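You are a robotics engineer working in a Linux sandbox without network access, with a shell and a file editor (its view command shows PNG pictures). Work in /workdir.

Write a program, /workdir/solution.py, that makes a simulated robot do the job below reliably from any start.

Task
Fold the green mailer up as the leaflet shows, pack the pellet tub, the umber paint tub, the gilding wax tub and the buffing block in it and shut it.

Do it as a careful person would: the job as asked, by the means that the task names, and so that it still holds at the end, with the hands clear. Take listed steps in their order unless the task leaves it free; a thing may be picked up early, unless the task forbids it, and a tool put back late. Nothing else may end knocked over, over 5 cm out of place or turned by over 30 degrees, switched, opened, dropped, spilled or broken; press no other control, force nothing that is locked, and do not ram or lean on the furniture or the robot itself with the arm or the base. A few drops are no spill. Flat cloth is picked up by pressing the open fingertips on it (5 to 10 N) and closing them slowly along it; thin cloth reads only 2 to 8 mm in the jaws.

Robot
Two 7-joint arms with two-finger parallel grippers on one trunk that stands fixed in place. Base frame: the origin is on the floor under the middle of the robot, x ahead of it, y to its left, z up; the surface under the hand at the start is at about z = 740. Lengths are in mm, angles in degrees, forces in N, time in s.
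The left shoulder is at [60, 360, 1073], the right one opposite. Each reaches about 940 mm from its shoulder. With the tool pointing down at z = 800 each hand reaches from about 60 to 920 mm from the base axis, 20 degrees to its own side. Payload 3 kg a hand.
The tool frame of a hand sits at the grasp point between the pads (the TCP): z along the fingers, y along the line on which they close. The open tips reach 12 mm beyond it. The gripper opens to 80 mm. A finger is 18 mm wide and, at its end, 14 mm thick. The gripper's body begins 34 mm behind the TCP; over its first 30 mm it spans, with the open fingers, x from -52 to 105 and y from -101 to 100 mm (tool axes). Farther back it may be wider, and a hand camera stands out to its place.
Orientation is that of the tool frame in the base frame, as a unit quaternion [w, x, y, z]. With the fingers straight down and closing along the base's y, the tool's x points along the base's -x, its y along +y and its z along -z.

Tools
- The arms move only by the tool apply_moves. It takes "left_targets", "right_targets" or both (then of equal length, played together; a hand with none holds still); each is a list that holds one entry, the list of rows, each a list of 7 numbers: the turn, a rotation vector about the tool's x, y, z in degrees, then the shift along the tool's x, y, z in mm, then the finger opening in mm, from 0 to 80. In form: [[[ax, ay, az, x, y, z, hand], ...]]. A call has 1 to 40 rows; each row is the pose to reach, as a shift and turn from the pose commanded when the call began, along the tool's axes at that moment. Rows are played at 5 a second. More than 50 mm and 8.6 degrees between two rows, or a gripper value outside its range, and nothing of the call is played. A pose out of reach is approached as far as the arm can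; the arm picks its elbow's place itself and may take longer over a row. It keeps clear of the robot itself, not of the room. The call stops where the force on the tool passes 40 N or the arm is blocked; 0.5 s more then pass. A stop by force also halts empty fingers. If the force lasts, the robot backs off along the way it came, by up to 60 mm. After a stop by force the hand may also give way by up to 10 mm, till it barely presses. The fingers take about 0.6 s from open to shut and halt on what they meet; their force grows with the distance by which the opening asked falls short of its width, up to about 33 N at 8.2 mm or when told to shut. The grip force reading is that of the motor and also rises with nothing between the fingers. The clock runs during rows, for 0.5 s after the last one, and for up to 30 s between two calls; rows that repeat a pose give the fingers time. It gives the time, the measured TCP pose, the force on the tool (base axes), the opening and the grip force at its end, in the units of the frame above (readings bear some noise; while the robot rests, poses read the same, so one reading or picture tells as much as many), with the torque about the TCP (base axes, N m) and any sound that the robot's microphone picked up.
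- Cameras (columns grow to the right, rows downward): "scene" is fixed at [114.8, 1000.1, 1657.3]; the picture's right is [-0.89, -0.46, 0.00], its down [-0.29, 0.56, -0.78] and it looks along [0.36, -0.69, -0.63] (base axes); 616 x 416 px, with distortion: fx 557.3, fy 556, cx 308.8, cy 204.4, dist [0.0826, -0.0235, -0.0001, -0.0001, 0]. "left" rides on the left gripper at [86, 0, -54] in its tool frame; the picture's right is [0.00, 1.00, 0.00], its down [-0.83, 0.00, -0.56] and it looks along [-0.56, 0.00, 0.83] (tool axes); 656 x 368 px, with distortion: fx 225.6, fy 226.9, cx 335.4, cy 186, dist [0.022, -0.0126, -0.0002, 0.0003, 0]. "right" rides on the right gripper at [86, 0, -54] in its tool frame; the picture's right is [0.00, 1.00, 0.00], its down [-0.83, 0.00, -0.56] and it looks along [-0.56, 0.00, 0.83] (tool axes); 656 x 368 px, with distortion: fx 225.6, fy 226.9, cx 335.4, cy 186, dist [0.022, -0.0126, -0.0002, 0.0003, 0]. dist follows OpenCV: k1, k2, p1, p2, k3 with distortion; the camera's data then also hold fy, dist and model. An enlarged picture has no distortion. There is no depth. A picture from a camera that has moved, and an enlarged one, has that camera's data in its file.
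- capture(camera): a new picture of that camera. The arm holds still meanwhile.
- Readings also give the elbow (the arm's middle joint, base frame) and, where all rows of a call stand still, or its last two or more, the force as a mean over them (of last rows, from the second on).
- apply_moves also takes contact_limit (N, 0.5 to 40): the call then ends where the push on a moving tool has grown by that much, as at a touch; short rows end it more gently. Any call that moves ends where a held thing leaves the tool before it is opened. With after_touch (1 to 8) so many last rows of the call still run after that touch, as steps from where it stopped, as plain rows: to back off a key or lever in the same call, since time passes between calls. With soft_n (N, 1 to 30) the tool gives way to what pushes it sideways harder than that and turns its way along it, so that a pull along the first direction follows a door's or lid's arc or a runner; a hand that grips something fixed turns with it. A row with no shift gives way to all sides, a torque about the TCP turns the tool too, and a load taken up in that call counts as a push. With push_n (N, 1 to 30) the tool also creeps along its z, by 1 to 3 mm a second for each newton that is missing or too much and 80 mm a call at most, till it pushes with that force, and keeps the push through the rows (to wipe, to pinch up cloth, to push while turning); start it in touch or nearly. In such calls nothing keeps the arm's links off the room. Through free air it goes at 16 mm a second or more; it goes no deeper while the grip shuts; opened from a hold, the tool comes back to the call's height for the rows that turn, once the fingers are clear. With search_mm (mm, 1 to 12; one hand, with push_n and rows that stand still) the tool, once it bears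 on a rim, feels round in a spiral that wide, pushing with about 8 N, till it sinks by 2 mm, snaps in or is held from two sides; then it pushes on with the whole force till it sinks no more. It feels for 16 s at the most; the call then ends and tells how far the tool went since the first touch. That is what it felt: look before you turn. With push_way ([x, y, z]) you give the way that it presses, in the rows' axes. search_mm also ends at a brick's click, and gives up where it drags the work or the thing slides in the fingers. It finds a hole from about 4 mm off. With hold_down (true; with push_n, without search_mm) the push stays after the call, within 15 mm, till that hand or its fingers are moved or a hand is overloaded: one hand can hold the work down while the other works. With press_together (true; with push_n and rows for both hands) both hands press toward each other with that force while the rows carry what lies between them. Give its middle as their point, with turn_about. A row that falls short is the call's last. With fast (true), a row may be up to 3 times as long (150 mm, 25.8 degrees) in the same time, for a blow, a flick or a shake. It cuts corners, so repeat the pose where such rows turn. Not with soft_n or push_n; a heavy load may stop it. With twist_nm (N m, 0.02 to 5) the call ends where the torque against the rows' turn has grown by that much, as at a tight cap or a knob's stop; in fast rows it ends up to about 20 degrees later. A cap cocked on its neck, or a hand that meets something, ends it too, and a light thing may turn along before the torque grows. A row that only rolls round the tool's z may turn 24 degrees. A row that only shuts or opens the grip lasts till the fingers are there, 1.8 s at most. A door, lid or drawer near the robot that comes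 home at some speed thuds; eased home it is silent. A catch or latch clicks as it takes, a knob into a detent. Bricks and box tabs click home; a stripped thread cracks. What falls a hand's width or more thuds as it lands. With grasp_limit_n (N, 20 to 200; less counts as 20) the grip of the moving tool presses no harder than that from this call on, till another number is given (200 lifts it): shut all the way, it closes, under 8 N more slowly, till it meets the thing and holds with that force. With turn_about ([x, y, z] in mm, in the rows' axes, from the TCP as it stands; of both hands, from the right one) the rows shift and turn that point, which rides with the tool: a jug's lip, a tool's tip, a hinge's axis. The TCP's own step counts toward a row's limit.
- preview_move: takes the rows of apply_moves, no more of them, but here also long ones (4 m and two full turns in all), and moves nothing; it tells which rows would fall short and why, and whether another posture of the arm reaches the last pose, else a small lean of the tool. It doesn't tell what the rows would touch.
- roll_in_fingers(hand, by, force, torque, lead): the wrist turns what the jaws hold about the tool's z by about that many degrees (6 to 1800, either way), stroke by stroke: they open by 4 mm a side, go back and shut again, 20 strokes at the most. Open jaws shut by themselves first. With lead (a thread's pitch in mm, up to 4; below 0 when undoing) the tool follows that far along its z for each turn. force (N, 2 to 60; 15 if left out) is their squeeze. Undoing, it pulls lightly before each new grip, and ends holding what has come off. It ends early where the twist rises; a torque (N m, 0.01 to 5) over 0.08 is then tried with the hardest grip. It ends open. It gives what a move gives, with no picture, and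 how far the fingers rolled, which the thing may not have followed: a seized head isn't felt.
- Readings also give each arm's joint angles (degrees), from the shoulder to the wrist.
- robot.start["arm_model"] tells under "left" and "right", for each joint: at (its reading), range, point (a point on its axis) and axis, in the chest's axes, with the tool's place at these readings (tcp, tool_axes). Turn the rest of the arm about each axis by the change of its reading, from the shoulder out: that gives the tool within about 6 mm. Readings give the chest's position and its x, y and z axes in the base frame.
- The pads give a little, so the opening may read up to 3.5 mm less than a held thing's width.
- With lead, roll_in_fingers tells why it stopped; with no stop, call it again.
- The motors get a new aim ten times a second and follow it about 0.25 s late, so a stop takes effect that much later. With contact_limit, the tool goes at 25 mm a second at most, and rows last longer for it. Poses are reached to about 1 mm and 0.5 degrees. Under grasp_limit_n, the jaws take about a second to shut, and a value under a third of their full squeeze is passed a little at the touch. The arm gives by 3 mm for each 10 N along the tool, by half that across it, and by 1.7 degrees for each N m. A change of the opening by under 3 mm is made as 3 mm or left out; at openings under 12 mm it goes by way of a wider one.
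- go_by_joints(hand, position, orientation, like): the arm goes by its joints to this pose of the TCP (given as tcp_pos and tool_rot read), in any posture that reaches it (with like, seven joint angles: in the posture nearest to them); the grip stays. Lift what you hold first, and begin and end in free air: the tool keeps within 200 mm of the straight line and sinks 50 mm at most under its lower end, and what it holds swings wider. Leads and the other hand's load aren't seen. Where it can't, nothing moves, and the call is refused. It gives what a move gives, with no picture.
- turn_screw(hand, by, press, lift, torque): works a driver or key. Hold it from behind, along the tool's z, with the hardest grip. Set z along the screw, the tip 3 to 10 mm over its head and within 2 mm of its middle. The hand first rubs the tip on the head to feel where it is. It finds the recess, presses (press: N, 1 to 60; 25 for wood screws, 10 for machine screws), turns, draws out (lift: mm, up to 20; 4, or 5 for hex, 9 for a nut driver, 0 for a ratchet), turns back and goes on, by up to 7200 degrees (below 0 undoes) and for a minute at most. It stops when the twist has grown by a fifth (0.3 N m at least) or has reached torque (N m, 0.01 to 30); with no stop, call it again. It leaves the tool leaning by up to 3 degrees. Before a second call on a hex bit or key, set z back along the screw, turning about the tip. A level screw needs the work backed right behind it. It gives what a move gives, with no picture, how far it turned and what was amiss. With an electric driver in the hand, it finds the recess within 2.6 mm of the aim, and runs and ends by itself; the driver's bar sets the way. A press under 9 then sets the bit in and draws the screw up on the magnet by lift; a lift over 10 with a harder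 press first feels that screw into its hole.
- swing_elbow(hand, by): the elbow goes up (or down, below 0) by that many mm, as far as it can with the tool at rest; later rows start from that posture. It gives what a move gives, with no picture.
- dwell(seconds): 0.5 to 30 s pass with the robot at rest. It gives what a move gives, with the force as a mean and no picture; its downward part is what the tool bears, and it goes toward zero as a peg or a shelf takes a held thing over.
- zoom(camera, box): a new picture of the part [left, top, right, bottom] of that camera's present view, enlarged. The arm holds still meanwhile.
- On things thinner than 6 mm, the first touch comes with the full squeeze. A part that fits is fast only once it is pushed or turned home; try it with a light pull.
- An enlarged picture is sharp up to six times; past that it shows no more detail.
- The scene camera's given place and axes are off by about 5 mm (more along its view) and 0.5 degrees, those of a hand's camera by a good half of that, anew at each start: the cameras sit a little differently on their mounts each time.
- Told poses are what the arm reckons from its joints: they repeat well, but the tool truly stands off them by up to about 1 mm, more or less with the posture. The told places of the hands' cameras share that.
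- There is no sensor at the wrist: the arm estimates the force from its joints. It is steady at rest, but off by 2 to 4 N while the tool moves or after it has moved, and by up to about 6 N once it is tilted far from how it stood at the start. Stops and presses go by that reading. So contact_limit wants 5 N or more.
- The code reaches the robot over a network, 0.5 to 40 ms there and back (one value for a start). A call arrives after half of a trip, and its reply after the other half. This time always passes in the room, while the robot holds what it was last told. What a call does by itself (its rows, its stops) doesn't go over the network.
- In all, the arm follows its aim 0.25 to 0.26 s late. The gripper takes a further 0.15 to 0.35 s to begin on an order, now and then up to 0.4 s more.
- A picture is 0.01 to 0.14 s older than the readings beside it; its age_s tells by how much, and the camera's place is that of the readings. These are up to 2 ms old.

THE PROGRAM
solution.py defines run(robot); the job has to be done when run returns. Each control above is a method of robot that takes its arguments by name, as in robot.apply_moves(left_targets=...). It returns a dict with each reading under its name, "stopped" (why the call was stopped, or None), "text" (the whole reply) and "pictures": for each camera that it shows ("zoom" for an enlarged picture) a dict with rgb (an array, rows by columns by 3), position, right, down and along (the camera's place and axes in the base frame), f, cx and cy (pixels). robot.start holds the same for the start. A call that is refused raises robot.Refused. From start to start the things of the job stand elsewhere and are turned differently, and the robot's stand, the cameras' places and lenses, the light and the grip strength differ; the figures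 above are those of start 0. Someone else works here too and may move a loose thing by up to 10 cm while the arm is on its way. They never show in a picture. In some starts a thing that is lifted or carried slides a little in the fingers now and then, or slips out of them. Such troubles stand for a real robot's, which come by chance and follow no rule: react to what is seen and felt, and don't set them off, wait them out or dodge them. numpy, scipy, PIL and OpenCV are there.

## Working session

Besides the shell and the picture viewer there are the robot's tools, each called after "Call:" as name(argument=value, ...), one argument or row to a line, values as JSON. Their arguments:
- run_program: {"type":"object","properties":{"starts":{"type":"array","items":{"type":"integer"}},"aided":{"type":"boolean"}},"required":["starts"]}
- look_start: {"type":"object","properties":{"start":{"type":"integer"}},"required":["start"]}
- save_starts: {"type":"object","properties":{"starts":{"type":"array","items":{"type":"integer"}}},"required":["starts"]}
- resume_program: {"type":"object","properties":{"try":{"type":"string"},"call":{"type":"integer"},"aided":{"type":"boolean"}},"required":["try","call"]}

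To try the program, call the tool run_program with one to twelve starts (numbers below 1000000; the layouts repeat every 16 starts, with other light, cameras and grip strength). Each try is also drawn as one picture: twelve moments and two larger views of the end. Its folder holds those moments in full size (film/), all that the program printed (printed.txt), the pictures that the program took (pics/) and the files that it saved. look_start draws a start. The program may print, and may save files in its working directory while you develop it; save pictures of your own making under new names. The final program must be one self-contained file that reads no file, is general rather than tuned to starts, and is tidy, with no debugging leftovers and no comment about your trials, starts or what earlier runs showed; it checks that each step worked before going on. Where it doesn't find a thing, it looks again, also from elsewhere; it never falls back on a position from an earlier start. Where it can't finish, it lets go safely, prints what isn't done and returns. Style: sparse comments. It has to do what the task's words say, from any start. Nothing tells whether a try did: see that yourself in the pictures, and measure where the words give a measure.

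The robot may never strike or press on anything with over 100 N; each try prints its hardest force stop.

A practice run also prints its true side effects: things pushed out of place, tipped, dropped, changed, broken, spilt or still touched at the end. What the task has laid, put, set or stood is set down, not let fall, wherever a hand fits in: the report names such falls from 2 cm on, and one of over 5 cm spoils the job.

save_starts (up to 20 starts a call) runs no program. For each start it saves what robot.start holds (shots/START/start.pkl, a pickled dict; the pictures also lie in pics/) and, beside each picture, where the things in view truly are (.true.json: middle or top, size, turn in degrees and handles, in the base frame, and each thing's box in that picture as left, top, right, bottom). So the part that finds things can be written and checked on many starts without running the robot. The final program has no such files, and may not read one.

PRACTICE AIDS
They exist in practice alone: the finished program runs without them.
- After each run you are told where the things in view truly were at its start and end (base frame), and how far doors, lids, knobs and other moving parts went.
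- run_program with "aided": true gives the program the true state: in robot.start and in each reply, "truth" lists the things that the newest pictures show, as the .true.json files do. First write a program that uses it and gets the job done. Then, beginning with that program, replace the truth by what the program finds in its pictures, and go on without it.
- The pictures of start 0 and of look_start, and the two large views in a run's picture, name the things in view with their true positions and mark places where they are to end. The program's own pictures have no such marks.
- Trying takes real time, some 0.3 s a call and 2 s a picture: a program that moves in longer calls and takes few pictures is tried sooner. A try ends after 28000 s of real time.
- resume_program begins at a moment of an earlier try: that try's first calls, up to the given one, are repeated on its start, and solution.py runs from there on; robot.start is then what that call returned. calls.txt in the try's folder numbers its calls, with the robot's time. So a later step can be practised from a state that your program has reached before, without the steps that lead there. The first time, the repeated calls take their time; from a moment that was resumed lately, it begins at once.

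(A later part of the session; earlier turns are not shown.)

```bash
cd /workdir && cat dev2/c_truth.py dev2/d_steps.py
```

```text
THINGS = {'pellet tub': (53, 53, 30), 'umber paint tub': (37, 37, 26), 'gilding wax tub': (37, 37, 22),
          'buffing block': (70, 36, 22)}
_half = [(-117, 95), (-113, 124), (-100, 149), (-54, 222), (54, 222), (208, 136), (283, 70)]
BLANK_OUTLINE = np.array(_half + [(x, -y) for x, y in _half[::-1]], float)
import collections
class Eyes:
    def __init__(s, robot, arms):
        s.robot, s.arms = robot, arms
        s.folds = collections.defaultdict(float); s.things = {}; s.t = {}
        s.take(robot.start)
    def take(s, r):
        for t in r.get('truth') or []:
            n = t['name']; s.t[n] = t
            if n == 'green mailer': s.mailer = flat(*t['centre'][:2], t['yaw'] + 90, 749)
            elif n.startswith('green mailer') and 'now' in t: s.folds[n[13:]] = t['now']
            elif n in THINGS: s.things[n] = flat(*t['centre'][:2], t['yaw'], t['centre'][2])
    def shot(s, cam, tag):
        r = s.robot.capture(camera=cam); s.take(r); keep(r, cam, tag, s)
    def survey(s):
        a = s.arms
        a.frame = flat(*apply(s.mailer, (48, 0, 0))[:2], 0, 749)
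        for yaw, lean, p in ((0, -10, (-90, 160, 320)), (-90, 0, (-30, 190, 300)), (-140, 0, (50, 190, 240))):
            a.both(*[[(at(p, yaw, lean, side=side), 80)] for side in SIDES])
            for h in HAND.values(): s.shot(h, 'survey')
        if 'packing board' not in s.t: s.shot('scene', 'survey')
        b = s.t['packing board']
        s.bench = flat(*b['centre'][:2], b['yaw'] + 90, 749) @ pose((-151, 0, 0))
    def find_mailer(s):
        for h in HAND.values(): s.shot(h, 'mailer')
    def find_things(s, side): s.shot(HAND[side], 'things')
    def refine_thing(s, name, side): s.shot(HAND[side], 'hover'); return True
    def find_packed(s, name, side): s.shot(HAND[side], 'packed')
    def correct_height(s, dz): print('height', round(dz, 1))
    def point_of(s, part, p):
        b = 180 - s.folds['back wall']
        return [59 - 58 * way(b)[0] - 141 * way(b - s.folds['lid'])[0]]
    def bare_level(s, P, r, name):
        x, y, _ = apply(np.linalg.inv(s.bench), P).T
        out = np.full(len(P), np.nan)
        out[(abs(y) < 350 - r) & (x > -79 + r)] = 0
        out[(abs(y) > 350 + r) & (x > -104 + r) & ((y > -455 + r) | (x < 90 - r))] = -9
        return out


def stand_by(side, x=-60):
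    return at((x, 180, 330), -90, side=side)


def drag_blank(arms, start, centres, angles):
    """Cages the blank by two opposite inside corners and leads it through the given poses.

    Returns how far the board's top lies above the frame's origin.
    """
    corners = [(76 * sx, 159 * sy) for sx in (1, -1) for sy in SIDES]
    azimuth = lambda corner, angle: wrap(angle + np.degrees(np.arctan2(corner[1], corner[0])))
    fits = lambda corner: np.cumprod([20 <= azimuth(corner, angle) <= 160 for angle in angles]).sum()
    x, y = max(corners, key=lambda corner: (fits(corner), corner[0]))
    frames = [start] + [flat(*centre, angle) for centre, angle in zip(centres, angles)][:fits((x, y))]

    def finger(side, frame, z, slack=0):
        point = side * np.array([x + slack * np.sign(x), y + slack * np.sign(y)])
        return frame @ at((*point, z), -90 * side * np.sign(y))

    arms.both(*[[(finger(side, start, 150, 9), 0), finger(side, start, 14, 9)] for side in SIDES])
    floor = {}
    for side in SIDES:
        touched = arms.go(side, [finger(side, start, -4, 9)], step=2, contact_limit=7)
        floor[side] = arms.tip(side)[2] + arms.force(side)[2] / 20 if touched else 0.0
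        arms.go(side, [finger(side, start, floor[side] + 0.3, 9)])
    arms.mark()
    arms.both(*[[finger(side, frame, floor[side] + 0.3) for frame in frames] for side in SIDES], step=9)
    arms.mark()
    arms.both(*[[finger(side, frames[-1], floor[side] + 1, 4), finger(side, frames[-1], 120, 4)] for side in SIDES])
    return np.mean(list(floor.values()))


def raise_front_wall(arms):
    """The wall overhangs the table's edge, so a finger gets under it."""
    hold = lambda z: at((26, 20, z), 180, 20, part=TOE)
    push = lambda x, z, lean=40: at((x, -25, z), 0, lean, part=HEEL)
    arc = lambda angle: push(*((-59, 1.5) + 48 * way(180 - angle) + 1.5 * way(270 - angle)))
    arms.both([(at((20, 60, 150), -130), 80), hold(20)], [(at((-140, -170, 200)), 0)])
    arms.go(LEFT, [hold(-3)] * 3, step=3)
    arms.mark()
    arms.go(RIGHT, [push(-150, 110, 30), push(-142, 20), push(-142, -14)], step=30)
    arms.go(RIGHT, [push(-112, -8)] + [arc(a) for a in (*range(0, 131, 10), 133, 133, 133)], step=10)
    arms.dwell(8)
    arms.go(RIGHT, [arc(100), arc(70), push(-115, 40), push(-125, 110, 20)], step=25)
    arms.mark()
    arms.both([shifted(hold(130), 34)], [at((-110, -150, 200))])


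def pinch_front_wall(arms, side, y, lean, z=34):
    spot = lambda x, height: at((x, y, height), -90 * side, lean)
    arms.go(side, [(spot(-68, 100), 60), spot(-68, z), spot(-62, z)] + [(spot(-59, z), 0)] * 6, grasp_limit_n=200)
    if not 0.5 < arms.opening(side) < 9:
        raise Snag('the front wall is not between the fingers')
    arms.mark()
    return spot(-59, z)


def let_go(arms, side, held):
    arms.grip(side, 44)
    arms.go(side, [shifted(held, -7, 0, 70)])
    arms.mark()


def hook(x, y, z):
    return at((x, y, z), tilt=58, part=(9, 40, -12))


def hook_at(angle, y=82.5):
    x, z = (59, 1.5) + 186 * way(angle) + 1.5 * way(angle - 90)
    return hook(x, y, z)


def raise_back_wall(arms, angle):
    """One hand hooks under the tuck flap and swings lid and wall up; the other holds the blank down."""
    arms.go(LEFT, [(at((200, 200, 260), tilt=20), 80)])
    if angle < 25:
        held = pinch_front_wall(arms, RIGHT, 50, 10, 32)
        rolled = lambda by: hinge((0, -149, 0), X, by) @ held
        arms.go(LEFT, [hook(250, 170, 70)])
        arms.go(RIGHT, [rolled(18)], step=25)
        arms.go(LEFT, [hook(247, 140, 51), hook(247, 76, 51)], step=30)
        arms.both([hook(247, 76, 51), hook(241, 83, 51)], [rolled(14), held, held], step=12)
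        let_go(arms, RIGHT, held)
        arms.go(RIGHT, [(at((0, -15, 85)), 80), at((0, -15, 18))])
        arms.both([hook_at(15.5)], [at((0, -15, -3))] * 3, step=5)
        arms.go(LEFT, [hook_at(a) for a in np.linspace(20, 92, 13)], step=15)
        angle = 42
        arms.go(LEFT, [hook_at(a) for a in (80, 60, angle)], step=25)
        arms.go(RIGHT, [at((0, -15, 80)), at((-20, -120, 90), 20)])
    else:
        angle -= 10
        arms.go(LEFT, [hook_at(angle, 170), hook_at(angle)])
    arms.go(RIGHT, [(at((0, -197, 80), 90), 70), at((0, -197, 14), 90)])
    arms.go(RIGHT, [at((0, -197, -4), 90)] * 3, step=5)
    arms.mark()
    arms.go(LEFT, [hook_at(a) for a in np.linspace(angle, 138, 18)], step=15)
    arms.dwell(10)
    arms.go(LEFT, [hook_at(a) for a in (115, 100, 80, 62)] + [hook_at(58, 170)], step=25)
    arms.mark()
    arms.both([at((80, 240, 280), -30)], [at((0, -197, 120), 90)])


def fold_ears(arms, side, back_wall):
    """The other hand has the front wall."""
    def finger(end, angle):
        wall = back_wall + 6 if end > 0 else 90
        x, y = (59 + 35 / np.tan(np.radians(wall)), 95) + 42 * way(90 + angle) + 11.5 * way(angle)
        if end < 0:
            return at((-x, y, 31), part=(0, -47, 12), side=side)
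        share = np.clip(angle / 90, 0, 1)
        return at((x, y, 35), -50 * (1 - share), 25 - 13 * share, part=(0, -47, 12), side=side)

    for end in (-1, 1):
        outside = shifted(finger(end, -10), y=35 * side)
        arms.go(side, [(shifted(outside, z=70), 80), outside, finger(end, -10)])
        arms.go(side, [finger(end, a) for a in (*range(0, 91, 15), 102, 114, 126, 138)], step=15)
        arms.dwell(6)
        arms.go(side, [finger(end, a) for a in (110, 85, 60)] + [shifted(finger(end, 60), 0, 30 * side, 70)], step=25)
        arms.mark()


def on_side_wall(angle, reach, off=1.5):
    return (-5, *((98, 1.5) + reach * way(angle) + off * way(angle - 90)))


def raise_side_wall(arms, side, held):
    """Rolling the box against the pinned panel sets the crease, so that a finger fits under the panel."""
    pin = lambda y, z: at((-5, y, z), tilt=18, part=(0, 14, 12), side=side)
    rolled = lambda by: hinge((0, 98 * side, 1.5), -side * X, by) @ held
    arms.go(side, [(pin(203, 70), 0), pin(203, 14)])
    arms.go(side, [pin(203, -3)] * 3, step=5)
    arms.go(-side, [rolled(a) for a in np.linspace(5, 42, 9)], step=20)
    arms.dwell(4)
    arms.go(-side, [rolled(29)], step=20)
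    arms.go(side, [pin(203, 25), pin(259, 50)])
    arms.go(-side, [rolled(a) for a in (22, 15, 8, 3, 0)], step=20)
    arms.mark()
    under = lambda point, tilt=44: at(point, tilt=tilt, part=(0, 40, -3), side=side)
    arc = lambda angle, reach=118: under(on_side_wall(angle, reach), np.interp(angle, (15, 90), (44, 15)))
    arms.go(side, [(under((-5, 250, 60)), 80), under((-5, 240, 26)), arc(12)], step=25)
    arms.go(side, [arc(a) for a in np.linspace(21, 90, 9)], step=20)
    arms.dwell(4)
    arms.go(side, [arc(70), arc(50), arc(38), arc(38, 170), shifted(arc(38, 170), z=70)], step=25)
    arms.mark()


def level_hand(y, z, lean, part):
    return at((0, y, z), 90, lean, part=part)


LEVEL_APPROACH = [at((-50, 240, 220)), at((-10, 220, 150), 90, -40)]


def hold_ears(arms):
    """The left hand lies level on the two left ears and draws them together, which rights both end walls."""
    spot = lambda z, y=101: level_hand(y, z, -78, (-9, 0, 3))
    arms.go(LEFT, [(place, 76) for place in LEVEL_APPROACH] + [spot(85, 150), spot(70)])
    path, opening = [], 76
    for width, z in ((62, 59.5), (50, 57), (40, 54.5), (40, 51)):
        path += [(spot(z), opening)] * 3 + [(spot(z), width)] * 3
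        opening = width
    arms.go(LEFT, path)
    arms.mark()


def leave_level(arms):
    here = arms.place(LEFT)
    arms.go(LEFT, [shifted(here, z=14), shifted(here, 0, 60, 25)] + LEVEL_APPROACH[::-1], step=30)
    arms.mark()


def roll_side_wall(arms, side, angle):
    """Stands the wall up, rolls the inner wall over the ears and squeezes the two together."""
    def push(a):
        return at(on_side_wall(a, 100, 3), tilt=np.interp(a, (30, 90), (30, 10)), part=(0, -39, 12), side=side)

    def over(a):
        y, z = (96, 58) + 42 * way(90 + a) + 3.5 * way(a)
        part = (0, np.interp(a, (60, 90), (-39, -25)), 12)
        return at((-5, y, z), tilt=10 * (1 - a / 90), part=part, side=side)

    inside = lambda y, z, width=50: (at((-5, y, z), part=(0, -width / 2, 12), side=side), width)
    first = np.clip(angle - 10, 25, 60)
    arms.go(side, [(shifted(push(first), 0, 50 * side, 60), 50), shifted(push(first), y=35 * side), push(first)])
    arms.go(side, [push(a) for a in np.linspace(first, 88, 5)], step=20)
    arms.go(side, [over(a) for a in range(15, 91, 15)], step=15)
    arms.go(side, [inside(55, 50), inside(56, 40), inside(60, 30), inside(62, 21)], step=8)
    arms.go(side, [inside(70, 19, 34)] * 2 + [inside(80, 19, 22)] * 2, step=8)


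def click_side_wall(arms, side):
    """The fingers straddle the doubled wall. Returns whether both tabs clicked."""
    astride = lambda z, width: (at((-2, 95, z), side=side), width)
    arms.heard = ''
    for _ in range(3):
        arms.go(side, [astride(19, 0)] * 6 + [astride(15, 0)] * 3 + [astride(11, 0)] * 3, step=8, grasp_limit_n=200)
        for width in (5, 9, 20, 20):
            arms.go(side, [astride(11, width)] * 3)
        arms.go(side, [astride(z, 20) for z in (22, 22, 17, 14, 11, 11, 11, 22)], step=8)
        if arms.heard.count('click') >= 2:
            break
    arms.go(side, [astride(22, 30), astride(95, 30)], step=25)
    arms.mark()
    return arms.heard.count('click') >= 2


def fold_wing(arms, side, tuck_x):
    """The other hand steadies the upright lid by the tuck flap."""
    grasp = lambda x, z: at((x, 50, z), -90, 20, side=-side)

    def finger(angle):
        x, y = (61, 87) + 38 * way(90 + angle) + 11.5 * way(angle)
        return at((x, y, 130), -45 * (1 - np.clip(angle / 90, 0, 1)), 15, part=(0, -47, 12), side=side)

    arms.go(-side, [(grasp(tuck_x, 260), 60), grasp(tuck_x, 201)] + [(grasp(59.5, 201), 0)] * 6, grasp_limit_n=200)
    if not 0.5 < arms.opening(-side) < 9:
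        raise Snag('the tuck flap is not between the fingers')
    arms.mark()
    outside = shifted(finger(-12), y=40 * side)
    arms.go(side, [(shifted(outside, -90, 20 * side, 30), 80), shifted(outside, z=30), outside, finger(-12)])
    arms.go(side, [finger(a) for a in (7, 26, 45, 60, 75, 90, 102, 114, 125, 135, 145, 153, 160)], step=15)
    arms.dwell(6)
    arms.go(side, [finger(135), finger(105), finger(75), shifted(finger(75), -20, 50 * side, 20)], step=25)
    arms.mark()
    arms.grip(-side, 50)
    arms.go(-side, [grasp(59.5, 265)])


def on_lid(slope, reach=114.4, off=0.0):
    """(x, z) of a point of the lid, which stands `slope` degrees open; by default the tuck flap's hinge."""
    return (59, 59.5) + reach * way(180 - slope) + off * way(90 - slope)


def on_tuck(slope, fold, reach, off=1.5):
    return on_lid(slope) + reach * way(180 - slope + fold) + off * way(90 - slope + fold)


def across(point, tilt, part=TIP, side=LEFT):
    """The fingers close along x; the hand tilts toward the front."""
    return at((point[0], 0, point[1]), -90, 0, -tilt, part, side)


def hold_box(arms):
    spot = lambda z, y=92.5: level_hand(y, z, -85, HEEL)
    arms.go(LEFT, [(place, 70) for place in LEVEL_APPROACH] + [spot(90, 150), spot(72)])
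    arms.go(LEFT, [spot(56.5)] * 3, step=4)
    if arms.tip(LEFT)[2] < 67.5:
        raise Snag('the hand missed the top of the wall')
    arms.mark()


def crease_tuck(arms, tuck_x):
    """A pinch starts the fold; the palm then presses the flap's edge down."""
    def pinch(share):
        tilt = 36 * share
        return across(on_lid(90 + 8 * share) + 21 * way(90 + tilt) - (0, 2.5 * share), tilt, side=RIGHT)

    def palm(slope, fold, z=0):
        part = (0, -np.interp(fold, (20, 60), (25, 38)), -34)
        return across(on_tuck(slope, fold, 52, 0) + (0, z), np.interp(fold, (25, 80, 115), (4, 14, 33)), part, RIGHT)

    over = shifted(pinch(0), tuck_x - 59)
    arms.go(RIGHT, [(shifted(over, z=60), 56), over] + [(pinch(0), 0)] * 5, grasp_limit_n=200)
    if not 0.5 < arms.opening(RIGHT) < 9:
        raise Snag('the tuck flap is not between the fingers')
    arms.go(RIGHT, [pinch(share) for share in (0.25, 0.5, 0.75, 1)])
    arms.dwell(3)
    arms.go(RIGHT, [across(on_lid(92) + 21 * way(114), 24, side=RIGHT)])
    arms.grip(RIGHT, 80)
    arms.go(RIGHT, [palm(90, 24, 12), palm(90, 24)])
    arms.mark()
    arms.go(RIGHT, [palm(np.interp(fold, (35, 112), (89, 85)), fold) for fold in np.linspace(35, 112, 10)], step=10)
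    arms.dwell(6)
    arms.go(RIGHT, [palm(85, 95), palm(85, 80), palm(87, 62), palm(88, 55, 20), palm(88, 55, 70)], step=15)
    arms.mark()


def lower_lid(arms):
    """Bends the lid down once, so that it stays about half shut."""
    def finger(slope):
        x, z = on_lid(slope, 92, 1.5)
        return at((x, 0, z), part=TOE)

    arms.go(RIGHT, [(shifted(finger(108), z=110), 60), finger(108)])
    arms.go(RIGHT, [finger(slope) for slope in (*range(98, 7, -10), 4)], step=18)
    arms.dwell(4)
    arms.go(RIGHT, [finger(15), finger(30), finger(45), finger(60), at((-20, -120, 260))], step=25)
    arms.mark()


def cap(slope, x=0, z=0):
    """The shut left fingers stand behind the back wall while the palm keeps the lid at `slope`."""
    tilt = 0.42 * slope - 1
    up, front, normal = way(90 - tilt), way(180 - tilt), way(90 - slope)
    tip = np.zeros(2)
    for _ in range(4):
        reach = np.clip((61 - tip[1]) / up[1], 0, 36)
        tip[0] = 61.5 + max(-14 * front[0], -(14 + reach / 3) * front[0] - reach * up[0])
        tip[1] += (1.5 - (tip + 46 * up + 98 * front - (59, 59.5)) @ normal) / normal[1]
    return across(tip + (x - 6, z), -tilt)


def shut_lid(arms):
    """The right hand keeps the tuck flap folded under while the left palm brings the lid down."""
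    push = lambda point: at((point[0], -10, point[1]), 0, 45, part=HEEL)
    arms.both([(at((70, 40, 220), -90), 0), cap(40, 14, 50), cap(40, 12)], [(at((-110, -120, 220), 0, 20), 60)])
    arms.mark()
    arms.both([cap(33)], [push((-115, 160)), push(on_tuck(34, 15, 33))])
    arms.go(RIGHT, [push(on_tuck(34, fold, 33)) for fold in (40, 55, 68, 80, 92, 104, 116, 116)], step=6)
    steps = ((27, 117, 31), (27, 117, 31), (22, 116, 26), (22, 116, 26), (18, 113, 20), (18, 113, 20))
    arms.both([cap(slope) for slope, _, _ in steps], [push(on_tuck(*step)) for step in steps], step=5)
    arms.go(RIGHT, [push((-70, 80)), push((-110, 85))], step=10)
    for slope in (12, 6, 0, -4):
        arms.go(LEFT, [cap(slope, 2)] * 2, step=4)
        if slope > 0 and arms.force(LEFT)[2] > 16:
            break
    else:
        arms.dwell(4)
    arms.mark()
    arms.both([cap(0, 6, 12), cap(0, 30, 130)], [push((-120, 110)), at((-110, -120, 220), 0, 20)], step=25)
```

```bash
cd /workdir && cat dev2/e_job.py dev2/z_dev.py
```

```text
def grid(xs, ys):
    return np.array([(x, y) for x in xs for y in ys], float)


def rectangle(x0, x1, y0, y1):
    return np.array([(x0, y0), (x1, y0), (x1, y1), (x0, y1)], float)


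def room(points, outlines):
    """For each point, its distance from the nearest of the convex outlines; below 0 inside."""
    hulls = [cv2.convexHull(np.float32(outline)) for outline in outlines]
    return np.array([min((-cv2.pointPolygonTest(hull, (float(x), float(y)), True) for hull in hulls), default=999.0)
                     for x, y in np.asarray(points)[:, :2]])


def footprint(name, place):
    length, width, _ = THINGS[name]
    if length == width:
        return place[:2, 3] + np.array([way(a) for a in range(0, 360, 30)]) * width / 2
    return apply(place, np.c_[rectangle(-length, length, -width, width) / 2, np.zeros(4)])[:, :2]


def grasp_yaw(name, place, neighbours, tall):
    """The yaw at which the open fingers keep clear of the neighbours and the hand of tall things."""
    length, width, _ = THINGS[name]
    reach = width / 2 + 10
    fingers = np.c_[grid((-9, 9), (-reach - 14, -reach, reach, reach + 14)), np.zeros(8)]
    body = np.c_[np.r_[grid((-31, 20), np.linspace(-101, 101, 7)), grid((-108, -70, 52), (-17, 17))], np.zeros(20)]

    def merit(yaw):
        hand = flat(*place[:2, 3], yaw)
        free = min(room(apply(hand, fingers), neighbours).min(), room(apply(hand, body), tall).min() - 8)
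        return min(free, 14) - abs(yaw) / 60

    along = wrap(heading(place), 180)
    yaws = range(-120, 121, 15) if length == width else [y for y in along + np.array([-180, 0, 180]) if abs(y) < 125]
    return max(yaws, key=merit)


def slide_path(start):
    """Places and angles by which the blank gets from `start` to the frame's origin."""
    middle = np.array([48.0, 0, 0])
    angle, away = heading(start), apply(start, middle) - middle
    count = int(max(abs(angle) / 3, np.linalg.norm(away) / 8)) + 2
    shares = np.linspace(1, 0, count)
    centres = [(middle + away * min(1, s * max(1, abs(angle) / 25)) - turn(Z, s * angle) @ middle)[:2] for s in shares]
    return centres, shares * angle


BOX_OUTLINES = [rectangle(-63, 63, -101, 101), rectangle(50, 75, -137, 137)]
SWEPT_BY_HANDS = [rectangle(-46, 30, -338, 338), rectangle(218, 284, 80, 275)]
# Where each thing is set down in the box, and where it is pushed from there.
SEATS = {'pellet tub': ((0, 28), (28, 48)), 'umber paint tub': ((-8, -10), (35, 0)),
         'gilding wax tub': ((-26, 38), None), 'buffing block': ((-12, -41), None)}


class Job:
    def __init__(self, robot):
        self.arms = Arms(robot)
        self.eyes = Eyes(robot, self.arms)
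        self.folds = self.eyes.folds
        self.clicked = set()

    def attempt(self, what, step, done, tries=3):
        for _ in range(tries):
            if done():
                return
            try:
                step()
            except Snag as snag:
                print('%s: %s' % (what, snag))
                self.arms.back_out()
            self.look()
        if not done():
            raise Unfinished(what)

    def look(self):
        self.arms.both([(stand_by(LEFT), 80)], [(stand_by(RIGHT), 80)])
        self.arms.mark()
        self.eyes.find_mailer()
        self.arms.frame = self.eyes.mailer

    def local(self, place):
        return np.linalg.inv(self.arms.frame) @ place

    def fold(self, side, part):
        return self.folds['%s %s' % (HAND[side], part)]

    def tuck_x(self):
        return self.eyes.point_of('tuck flap', (258, 0, 1.5))[0]

    def look_for_things(self, side):
        self.arms.go(side, [(at((10, 290, 290), 0, -10, side=side), 80)])
        self.eyes.find_things(side)

    def pick(self, name, tall):
        """Returns the hand that holds the thing just above where it lay."""
        arms, (_, width, height) = self.arms, THINGS[name]
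        side = LEFT if self.local(self.eyes.things[name])[1, 3] > 0 else RIGHT
        for _ in range(4):
            place = self.local(self.eyes.things[name])
            others = [footprint(n, self.local(p)) for n, p in self.eyes.things.items() if n != name]
            yaw = grasp_yaw(name, place, others, tall)
            spot = lambda z: at((*place[:2, 3], z), yaw)
            arms.go(side, [(spot(max(arms.tip(side)[2], 110)), width + 20), spot(110)])
            if not self.eyes.refine_thing(name, side):
                raise Snag('the %s is not where it was' % name)
            if np.linalg.norm(self.local(self.eyes.things[name])[:2, 3] - place[:2, 3]) < 12:
                break
        place = self.local(self.eyes.things[name])
        yaw += wrap(heading(place) - yaw, 180) * (name == 'buffing block')
        low = max(place[2, 3] - height / 2 + 12, 3)
        arms.mark()
        arms.go(side, [spot(low + 35)])
        arms.go(side, [spot(low)], step=9)
        arms.grip(side, 0, grasp_limit_n=20)
        if abs(arms.opening(side) - width) > 6:
            raise Snag('the %s is not between the fingers' % name)
        arms.mark()
        self.carry(side, name, [spot(low + 14)])
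        return side

    def carry(self, side, name, path, step=30):
        if self.arms.go(side, path, step=step) or self.arms.opening(side) < THINGS[name][1] - 8:
            self.arms.mark()
            raise Snag('the %s slipped out' % name)

    def swept(self):
        outline = np.c_[BLANK_OUTLINE, np.zeros(len(BLANK_OUTLINE))]
        path = zip(*slide_path(self.local(self.eyes.mailer)))
        return SWEPT_BY_HANDS + [np.vstack([apply(flat(*c, a), outline)[:, :2] for c, a in path])]

    def in_the_way(self):
        swept = self.swept()
        return [n for n, p in self.eyes.things.items() if room(footprint(n, self.local(p)), swept).min() < 4]

    def move_aside(self, name):
        arms, (length, width, height) = self.arms, THINGS[name]
        place = self.local(self.eyes.things[name])
        others = [footprint(n, self.local(p)) for n, p in self.eyes.things.items() if n != name]
        radius = np.hypot(length, width) / 2 if length > width else width / 2
        spots = grid(range(-40, 271, 8), np.sign(place[1, 3]) * np.arange(180, 441, 8))
        spots = spots[(room(spots, self.swept()) > radius + 9) & (room(spots, others) > radius + 16)]
        levels = self.eyes.bare_level(apply(arms.frame, np.c_[spots, np.zeros(len(spots))]), radius + 6, name)
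        if np.isnan(levels).all():
            raise Unfinished('there is no room to set the %s aside' % name)
        best = np.nanargmin(np.linalg.norm(spots - place[:2, 3], axis=1) + 40 * (levels < -4) + 0 * levels)
        side = self.pick(name, [])
        here, yaw = arms.tip(side), heading(arms.place(side) @ pose(rotation=DOWN))
        blocked = room(np.linspace(here[:2], spots[best], 12), others).min() < radius + 25
        over = 52 if blocked else 26
        self.carry(side, name, [at((*here[:2], over), yaw), at((*spots[best], over), yaw)])
        self.carry(side, name, [at((*spots[best], levels[best] + 12.5), yaw)], step=6)
        arms.grip(side, width + 12)
        arms.go(side, [at((*spots[best], 110), yaw)])
        arms.mark()

    def clear_the_way(self):
        for side in SIDES:
            self.look_for_things(side)
        for _ in range(8):
            names = self.in_the_way()
            if not names:
                return
            side = LEFT if self.local(self.eyes.things[names[0]])[1, 3] > 0 else RIGHT
            try:
                self.move_aside(names[0])
            except Snag as snag:
                print('clearing the board:', snag)
                self.arms.back_out()
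            self.look_for_things(side)

    def blank_is_placed(self):
        start = np.linalg.inv(self.eyes.bench) @ self.eyes.mailer
        return abs(start[0, 3]) < 6 and abs(start[1, 3]) < 15 and abs(heading(start)) < 3

    def place_blank(self):
        self.arms.frame = self.eyes.bench
        start = self.local(self.eyes.mailer)
        self.eyes.correct_height(drag_blank(self.arms, start, *slide_path(start)))

    def fold_side(self, side, lean=22):
        arms, ears = self.arms, [self.fold(side, end + ' ear') for end in ('front', 'back')]
        held = pinch_front_wall(arms, -side, -60 * side, lean)
        if min(ears) < 55:
            fold_ears(arms, side, self.folds['back wall'])
        let_go(arms, -side, held)

    def lift_side(self, side):
        held = pinch_front_wall(self.arms, -side, -60 * side, 22)
        raise_side_wall(self.arms, side, held)
        let_go(self.arms, -side, held)

    def lock_side(self, side):
        arms = self.arms
        if self.clicked:
            held = pinch_front_wall(arms, -side, -60 * side, 22)
        else:
            hold_ears(arms)
        roll_side_wall(arms, side, self.fold(side, 'outer wall'))
        clicked = click_side_wall(arms, side)
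        if self.clicked:
            let_go(arms, -side, held)
        else:
            arms.go(side, [at((-40, 220, 200), -30, side=side)])
            leave_level(arms)
        if clicked:
            self.clicked.add(side)

    def is_packed(self, name):
        x, y, z = self.local(self.eyes.things[name])[:3, 3]
        return abs(x) < 56 and abs(y) < 88 and z < 45

    def pack(self, name):
        arms, width = self.arms, THINGS[name][1]
        (x, y), pushed = SEATS[name]
        side = self.pick(name, BOX_OUTLINES)
        here, start = arms.tip(side), arms.place(side)
        wide = side * max(abs(here[1]), 290)
        path = [shifted(start, z=55 - here[2]), shifted(start, 0, wide - here[1], 55 - here[2])]
        path += [at((-30, wide, 60)), at((-25, 200 * side, 92)), at((-15, y, 92)), at((x, y, 75)), at((x, y, 34))]
        self.carry(side, name, path)
        self.carry(side, name, [at((x, y, 17))], step=6)
        arms.grip(side, width + 8)
        arms.mark()
        if pushed:
            behind, end = at((x - width / 2 - 12, y, 18)), pushed[0] - 0.445 * width - 9
            arms.go(side, [behind] + [(behind, 0.45 * width)] * 3 + [at((end, pushed[1], 18))], step=12)
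            x, y = end - 6, pushed[1]
            arms.go(side, [at((x, y, 18))])
        arms.go(side, [at((x - 2, y, 75)), (at((-15, 0, 115)), 80)])
        arms.mark()
        self.eyes.find_packed(name, side)

    def prepare_lid(self):
        hold_box(self.arms)
        if self.folds['tuck flap'] < 40:
            crease_tuck(self.arms, self.tuck_x())
        lower_lid(self.arms)
        leave_level(self.arms)

    def do(self):
        arms, folds = self.arms, self.folds
        self.eyes.survey()
        arms.frame = self.eyes.bench
        self.clear_the_way()
        self.look()
        self.attempt('sliding the blank to the table edge', self.place_blank, self.blank_is_placed, 6)
        self.attempt('raising the front wall', lambda: raise_front_wall(arms), lambda: folds['front wall'] > 58)
        self.attempt('raising the back wall', lambda: raise_back_wall(arms, folds['back wall']),
                     lambda: folds['back wall'] > 58)
        for side in SIDES:
            self.attempt('folding the %s ears' % HAND[side], lambda: self.fold_side(side),
                         lambda: min(self.fold(side, 'front ear'), self.fold(side, 'back ear')) > 55)
        for side in (RIGHT, LEFT):
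            self.attempt('raising the %s wall' % HAND[side], lambda: self.lift_side(side),
                         lambda: self.fold(side, 'outer wall') > 30)
            self.attempt('locking the %s wall' % HAND[side], lambda: self.lock_side(side), lambda: side in self.clicked)
        for side in SIDES:
            self.look_for_things(side)
        self.look()
        for name in THINGS:
            self.attempt('packing the ' + name, lambda: self.pack(name), lambda: self.is_packed(name), 4)
        for side in (RIGHT, LEFT):
            self.attempt('folding the %s wing' % HAND[side], lambda: fold_wing(arms, side, self.tuck_x()),
                         lambda: self.fold(side, 'lid wing') > 84)
        self.attempt('folding the tuck flap', self.prepare_lid, lambda: folds['tuck flap'] > 40 and folds['lid'] > 35)
        self.attempt('shutting the lid', lambda: shut_lid(arms), lambda: folds['lid'] > 85)


def run(robot):
    job = Job(robot)
    try:
        job.do()
    except (Snag, Unfinished) as trouble:
        try:
            job.arms.back_out()
        except Snag:
            pass
        print('Not done:', trouble)
    else:
        print('The mailer is folded, packed and shut.')


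import inspect, json, os, pickle
_LOG = open('log.txt', 'w'); _N = [0]; _T = {}; _DATA = []
def _ab(n): return ''.join(w[0] for w in n.split()[2:]).upper()
def _see(r):
    for t in r.get('truth') or []: _T[t['name']] = t
    return {t['name']: t for t in r.get('truth') or []}
def keep(r, cam, tag, eyes):
    _see(r); p = dict(r['pictures'][cam]); p['rgb'] = cv2.imencode('.png', p['rgb'])[1]
    _DATA.append(dict(pic=p, cam=cam, tag=tag, truth=dict(_T), call=_N[0], step=_where(), reply={k: v for k, v in r.items() if k.startswith(('left', 'right', 'time'))}))
def _where():
    f = [x for x in inspect.stack(0) if x.function not in ('_where', '_log', 'keep', 'call', 'send', 'play', 'go', 'both', 'grip', 'dwell', 'shot', '<lambda>', 'carry', 'picture')]
    return '%s:%d' % (f[0].function, f[0].lineno)
class Spy:
    def __init__(s, robot): s.r = robot; s.start = robot.start; s.Refused = robot.Refused; s.prev = {}; s.job = None
    def __getattr__(s, name):
        def call(**kw):
            r = getattr(s.r, name)(**kw); _N[0] += 1
            if name in ('apply_moves', 'dwell') and s.job: s._log(r, kw)
            return r
        return call
    def _log(s, r, kw):
        d = _see(r); a = s.job.arms; a.reply = r; m = d.get('green mailer'); o = '%d %s' % (_N[0], _where())
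        if m:
            o += ' M%s y%.0f' % (np.round(apply(np.linalg.inv(a.frame), m['centre'])).astype(int).tolist(), wrap(m['yaw'] + 90 - heading(a.frame))) + (' t%d' % m['tilt'] if m['tilt'] else '')
        for n, t in sorted(d.items()):
            if 'now' in t and 'mailer' in n and abs(t['now'] - s.prev.get(n, 0)) > 1.5: o += ' %s=%.0f' % (_ab(n), t['now']); s.prev[n] = t['now']
            if n in THINGS and np.abs(np.array(t['centre']) - s.prev.get(n, 0)).max() > 3:
                o += ' %s%s' % (n.split()[-2][:3], np.round(apply(np.linalg.inv(a.frame), t['centre'])).astype(int).tolist()) + ('t%d' % t['tilt'] if t['tilt'] else ''); s.prev[n] = np.array(t['centre'])
        for side in SIDES:
            if HAND[side] + '_targets' in kw or np.linalg.norm(a.force(side)) > 7:
                o += ' %s%sF%sw%.0f' % (HAND[side][0], np.round(a.tip(side)).astype(int).tolist(), np.round(a.force(side)).astype(int).tolist(), a.opening(side))
        x = [l for l in r['text'].split('\n') if l and not l.startswith(('time_s', 'left_', 'right_', 'chest', 'left joints', 'right joints', 'stops so far'))]
        if x: o += '  >> ' + ' | '.join(x).replace(' (the readings are from after the stop)', '').replace('; the commanded pose is now the measured one', '').replace(', approached as far as the arm can', '')[:260]
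        _LOG.write(o.replace(', ', ',') + '\n'); _LOG.flush()
def run(robot):
    spy = Spy(robot); job = Job(spy); spy.job = job
    try:
        DEV(job) if 'DEV' in globals() else job.do()
        print('DONE')
    except (Snag, Unfinished) as trouble:
        print('Not done:', trouble, 'at call', _N[0])
    finally:
        pickle.dump(_DATA, open('data.pkl', 'wb'))
```

```bash
cd /workdir && cat runs/055_start9/log.txt | cut -c1-230 | tail -60
```

```text
61 raise_back_wall:349 M[0,0,1] y0 l[200,201,260]F[-1,-1,1]w80
62 pinch_front_wall:325 M[0,0,2] y0 FW=90 r[-59,49,33]F[0,1,2]w3
63 raise_back_wall:353 M[1,0,2] y0 l[259,128,91]F[2,-1,0]w80
64 raise_back_wall:354 M[1,-8,46] y0 t17 r[-59,29,92]F[2,0,0]w3
65 raise_back_wall:355 M[1,-8,46] y0 t17 l[256,34,73]F[0,0,1]w80
66 raise_back_wall:356 M[1,0,9] y0 t6 BW=3 FW=96 L=2 l[250,41,73]F[1,-1,0]w80 r[-58,49,34]F[1,-2,2]w3
67 let_go:333 M[2,0,9] y0 t7 FW=72 r[-59,49,32]F[-1,0,-1]w44
68 let_go:334 M[2,0,9] y0 t7 FW=70 r[-66,49,102]F[-2,0,-1]w44
69 raise_back_wall:358 M[1,0,9] y0 t7 r[0,-15,18]F[-1,0,0]w80
70 raise_back_wall:359 M[1,-1,1] y0 BW=10 L=7 l[248,40,72]F[0,-1,0]w80 r[1,-16,3]F[-4,0,14]w80
71 raise_back_wall:360 M[1,-1,1] y0 BW=86 L=10 l[63,42,210]F[4,0,1]w80 r[1,-16,3]F[-4,0,13]w80
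72 raise_back_wall:362 M[1,-1,1] y0 BW=40 L=2 l[207,41,146]F[0,0,2]w80 r[1,-16,3]F[-5,0,14]w80
73 raise_back_wall:363 M[0,-1,2] y0 r[-20,-121,90]F[1,-1,1]w80
74 raise_back_wall:367 M[-2,-2,2] y0 r[0,-198,14]F[1,1,1]w70
75 raise_back_wall:368 M[-2,-2,1] y0 r[1,-197,3]F[-6,-5,18]w70
76 raise_back_wall:370 M[-3,-2,1] y0 L=11 l[-69,42,150]F[3,-1,3]w80 r[1,-197,3]F[-3,-3,17]w70
77 raise_back_wall:371 M[-3,-2,1] y0 RBE=-3 r[1,-196,3]F[-2,-3,17]w70
78 raise_back_wall:372 M[-3,-2,1] y0 L=1 l[168,130,180]F[1,-2,1]w80 r[1,-196,3]F[-3,-3,17]w70
79 raise_back_wall:374 M[-2,-2,1] y0 BW=78 l[81,242,280]F[2,-2,0]w80 r[-1,-198,120]F[0,1,1]w70
80 look:674 M[-2,-2,1] y0 l[-59,182,330]F[2,0,0]w80 r[-61,-181,330]F[-1,0,2]w80
83 raise_back_wall:349 M[0,0,1] y0 l[201,201,260]F[0,0,1]w80
84 pinch_front_wall:325 M[0,2,1] y0 BW=74 FW=90 r[-59,49,33]F[0,0,2]w3
85 raise_back_wall:353 M[1,2,2] y0 l[259,128,91]F[0,1,1]w80
86 raise_back_wall:354 M[1,-6,48] y0 t17 r[-59,30,92]F[0,0,-2]w3
87 raise_back_wall:355 M[1,-6,47] y0 t17 l[256,34,73]F[1,1,1]w80
88 raise_back_wall:356 M[1,2,2] y0 l[250,41,73]F[2,-1,1]w80 r[-58,49,33]F[0,0,3]w3
89 let_go:333 M[1,2,1] y0 FW=71 r[-59,49,32]F[1,0,1]w44
90 let_go:334 M[1,2,1] y0 r[-66,49,102]F[0,0,0]w44
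91 raise_back_wall:358 M[1,2,1] y0 r[1,-15,19]F[-1,0,1]w80
92 raise_back_wall:359 M[1,2,1] y0 l[247,40,72]F[2,1,1]w80 r[1,-15,3]F[-2,-2,13]w80
93 raise_back_wall:360 M[1,2,1] y0 BW=92 l[63,41,210]F[3,-1,0]w80 r[1,-15,3]F[-1,-2,12]w80
94 raise_back_wall:362 M[1,2,1] y0 BW=78 l[208,41,147]F[1,0,1]w80 r[1,-15,3]F[-2,-2,14]w80
95 raise_back_wall:363 M[1,2,1] y0 r[-20,-121,90]F[1,1,0]w80
96 raise_back_wall:367 M[1,2,1] y0 r[1,-198,14]F[-1,1,1]w70
97 raise_back_wall:368 M[1,2,1] y0 r[0,-197,3]F[-7,-2,19]w70
98 raise_back_wall:370 M[1,2,1] y0 L=11 l[-70,42,150]F[5,-2,3]w80 r[1,-197,3]F[-6,-1,18]w70
99 raise_back_wall:371 M[1,3,1] y0 r[1,-197,3]F[-5,-1,18]w70
100 raise_back_wall:372 M[1,3,1] y0 L=1 l[168,129,180]F[0,-1,1]w80 r[1,-197,3]F[-6,-2,18]w70
101 raise_back_wall:374 M[1,3,1] y0 l[81,242,279]F[1,0,1]w80 r[0,-198,120]F[1,0,-1]w70
102 look:674 M[1,3,1] y0 l[-59,182,330]F[0,2,1]w80 r[-60,-181,331]F[1,2,0]w80
105 raise_back_wall:349 M[0,0,1] y0 l[201,202,260]F[-2,-1,0]w80
106 pinch_front_wall:325 M[1,1,1] y0 BW=76 FW=90 r[-59,49,33]F[0,0,4]w3
107 raise_back_wall:353 M[1,1,1] y0 l[259,128,91]F[1,-1,2]w80
108 raise_back_wall:354 M[1,-7,47] y0 t17 r[-59,30,93]F[1,0,0]w3
109 raise_back_wall:355 M[1,-7,47] y0 t17 l[256,34,73]F[0,1,1]w80
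110 raise_back_wall:356 M[1,2,1] y0 l[251,41,74]F[2,-1,0]w80 r[-59,50,33]F[-1,-1,4]w3
111 let_go:333 M[1,1,1] y0 FW=71 r[-59,49,32]F[-2,0,-1]w44
112 let_go:334 M[1,1,1] y0 r[-66,49,102]F[1,2,0]w44
113 raise_back_wall:358 M[1,1,1] y0 r[1,-15,18]F[0,0,1]w80
114 raise_back_wall:359 M[1,1,1] y0 l[248,40,72]F[2,0,0]w80 r[0,-15,3]F[-3,-3,12]w80
115 raise_back_wall:360 M[1,1,1] y0 BW=92 RBE=-1 l[63,42,210]F[3,0,0]w80 r[0,-15,3]F[-2,-2,11]w80
116 raise_back_wall:362 M[1,1,1] y0 BW=79 l[208,41,147]F[1,0,0]w80 r[0,-15,3]F[-3,-2,13]w80
117 raise_back_wall:363 M[1,1,1] y0 r[-20,-121,90]F[0,0,0]w80
118 raise_back_wall:367 M[1,1,1] y0 r[0,-197,14]F[0,0,0]w70
119 raise_back_wall:368 M[1,1,1] y0 r[0,-197,3]F[-5,-6,17]w70
120 raise_back_wall:370 M[1,2,1] y0 L=11 l[-69,41,150]F[4,0,2]w80 r[1,-197,3]F[-4,-4,17]w70
121 raise_back_wall:371 M[1,2,1] y0 RBE=-3 r[1,-197,3]F[-3,-4,16]w70
122 raise_back_wall:372 M[1,2,2] y0 L=1 RBE=-1 l[168,129,180]F[1,-1,1]w80 r[1,-197,3]F[-4,-5,17]w70
123 raise_back_wall:374 M[1,2,2] y0 l[82,242,279]F[-1,-1,0]w80 r[1,-198,120]F[2,0,0]w70
124 look:674 M[1,2,2] y0 l[-59,182,330]F[1,1,1]w80 r[-60,-181,330]F[-1,0,1]w80
```

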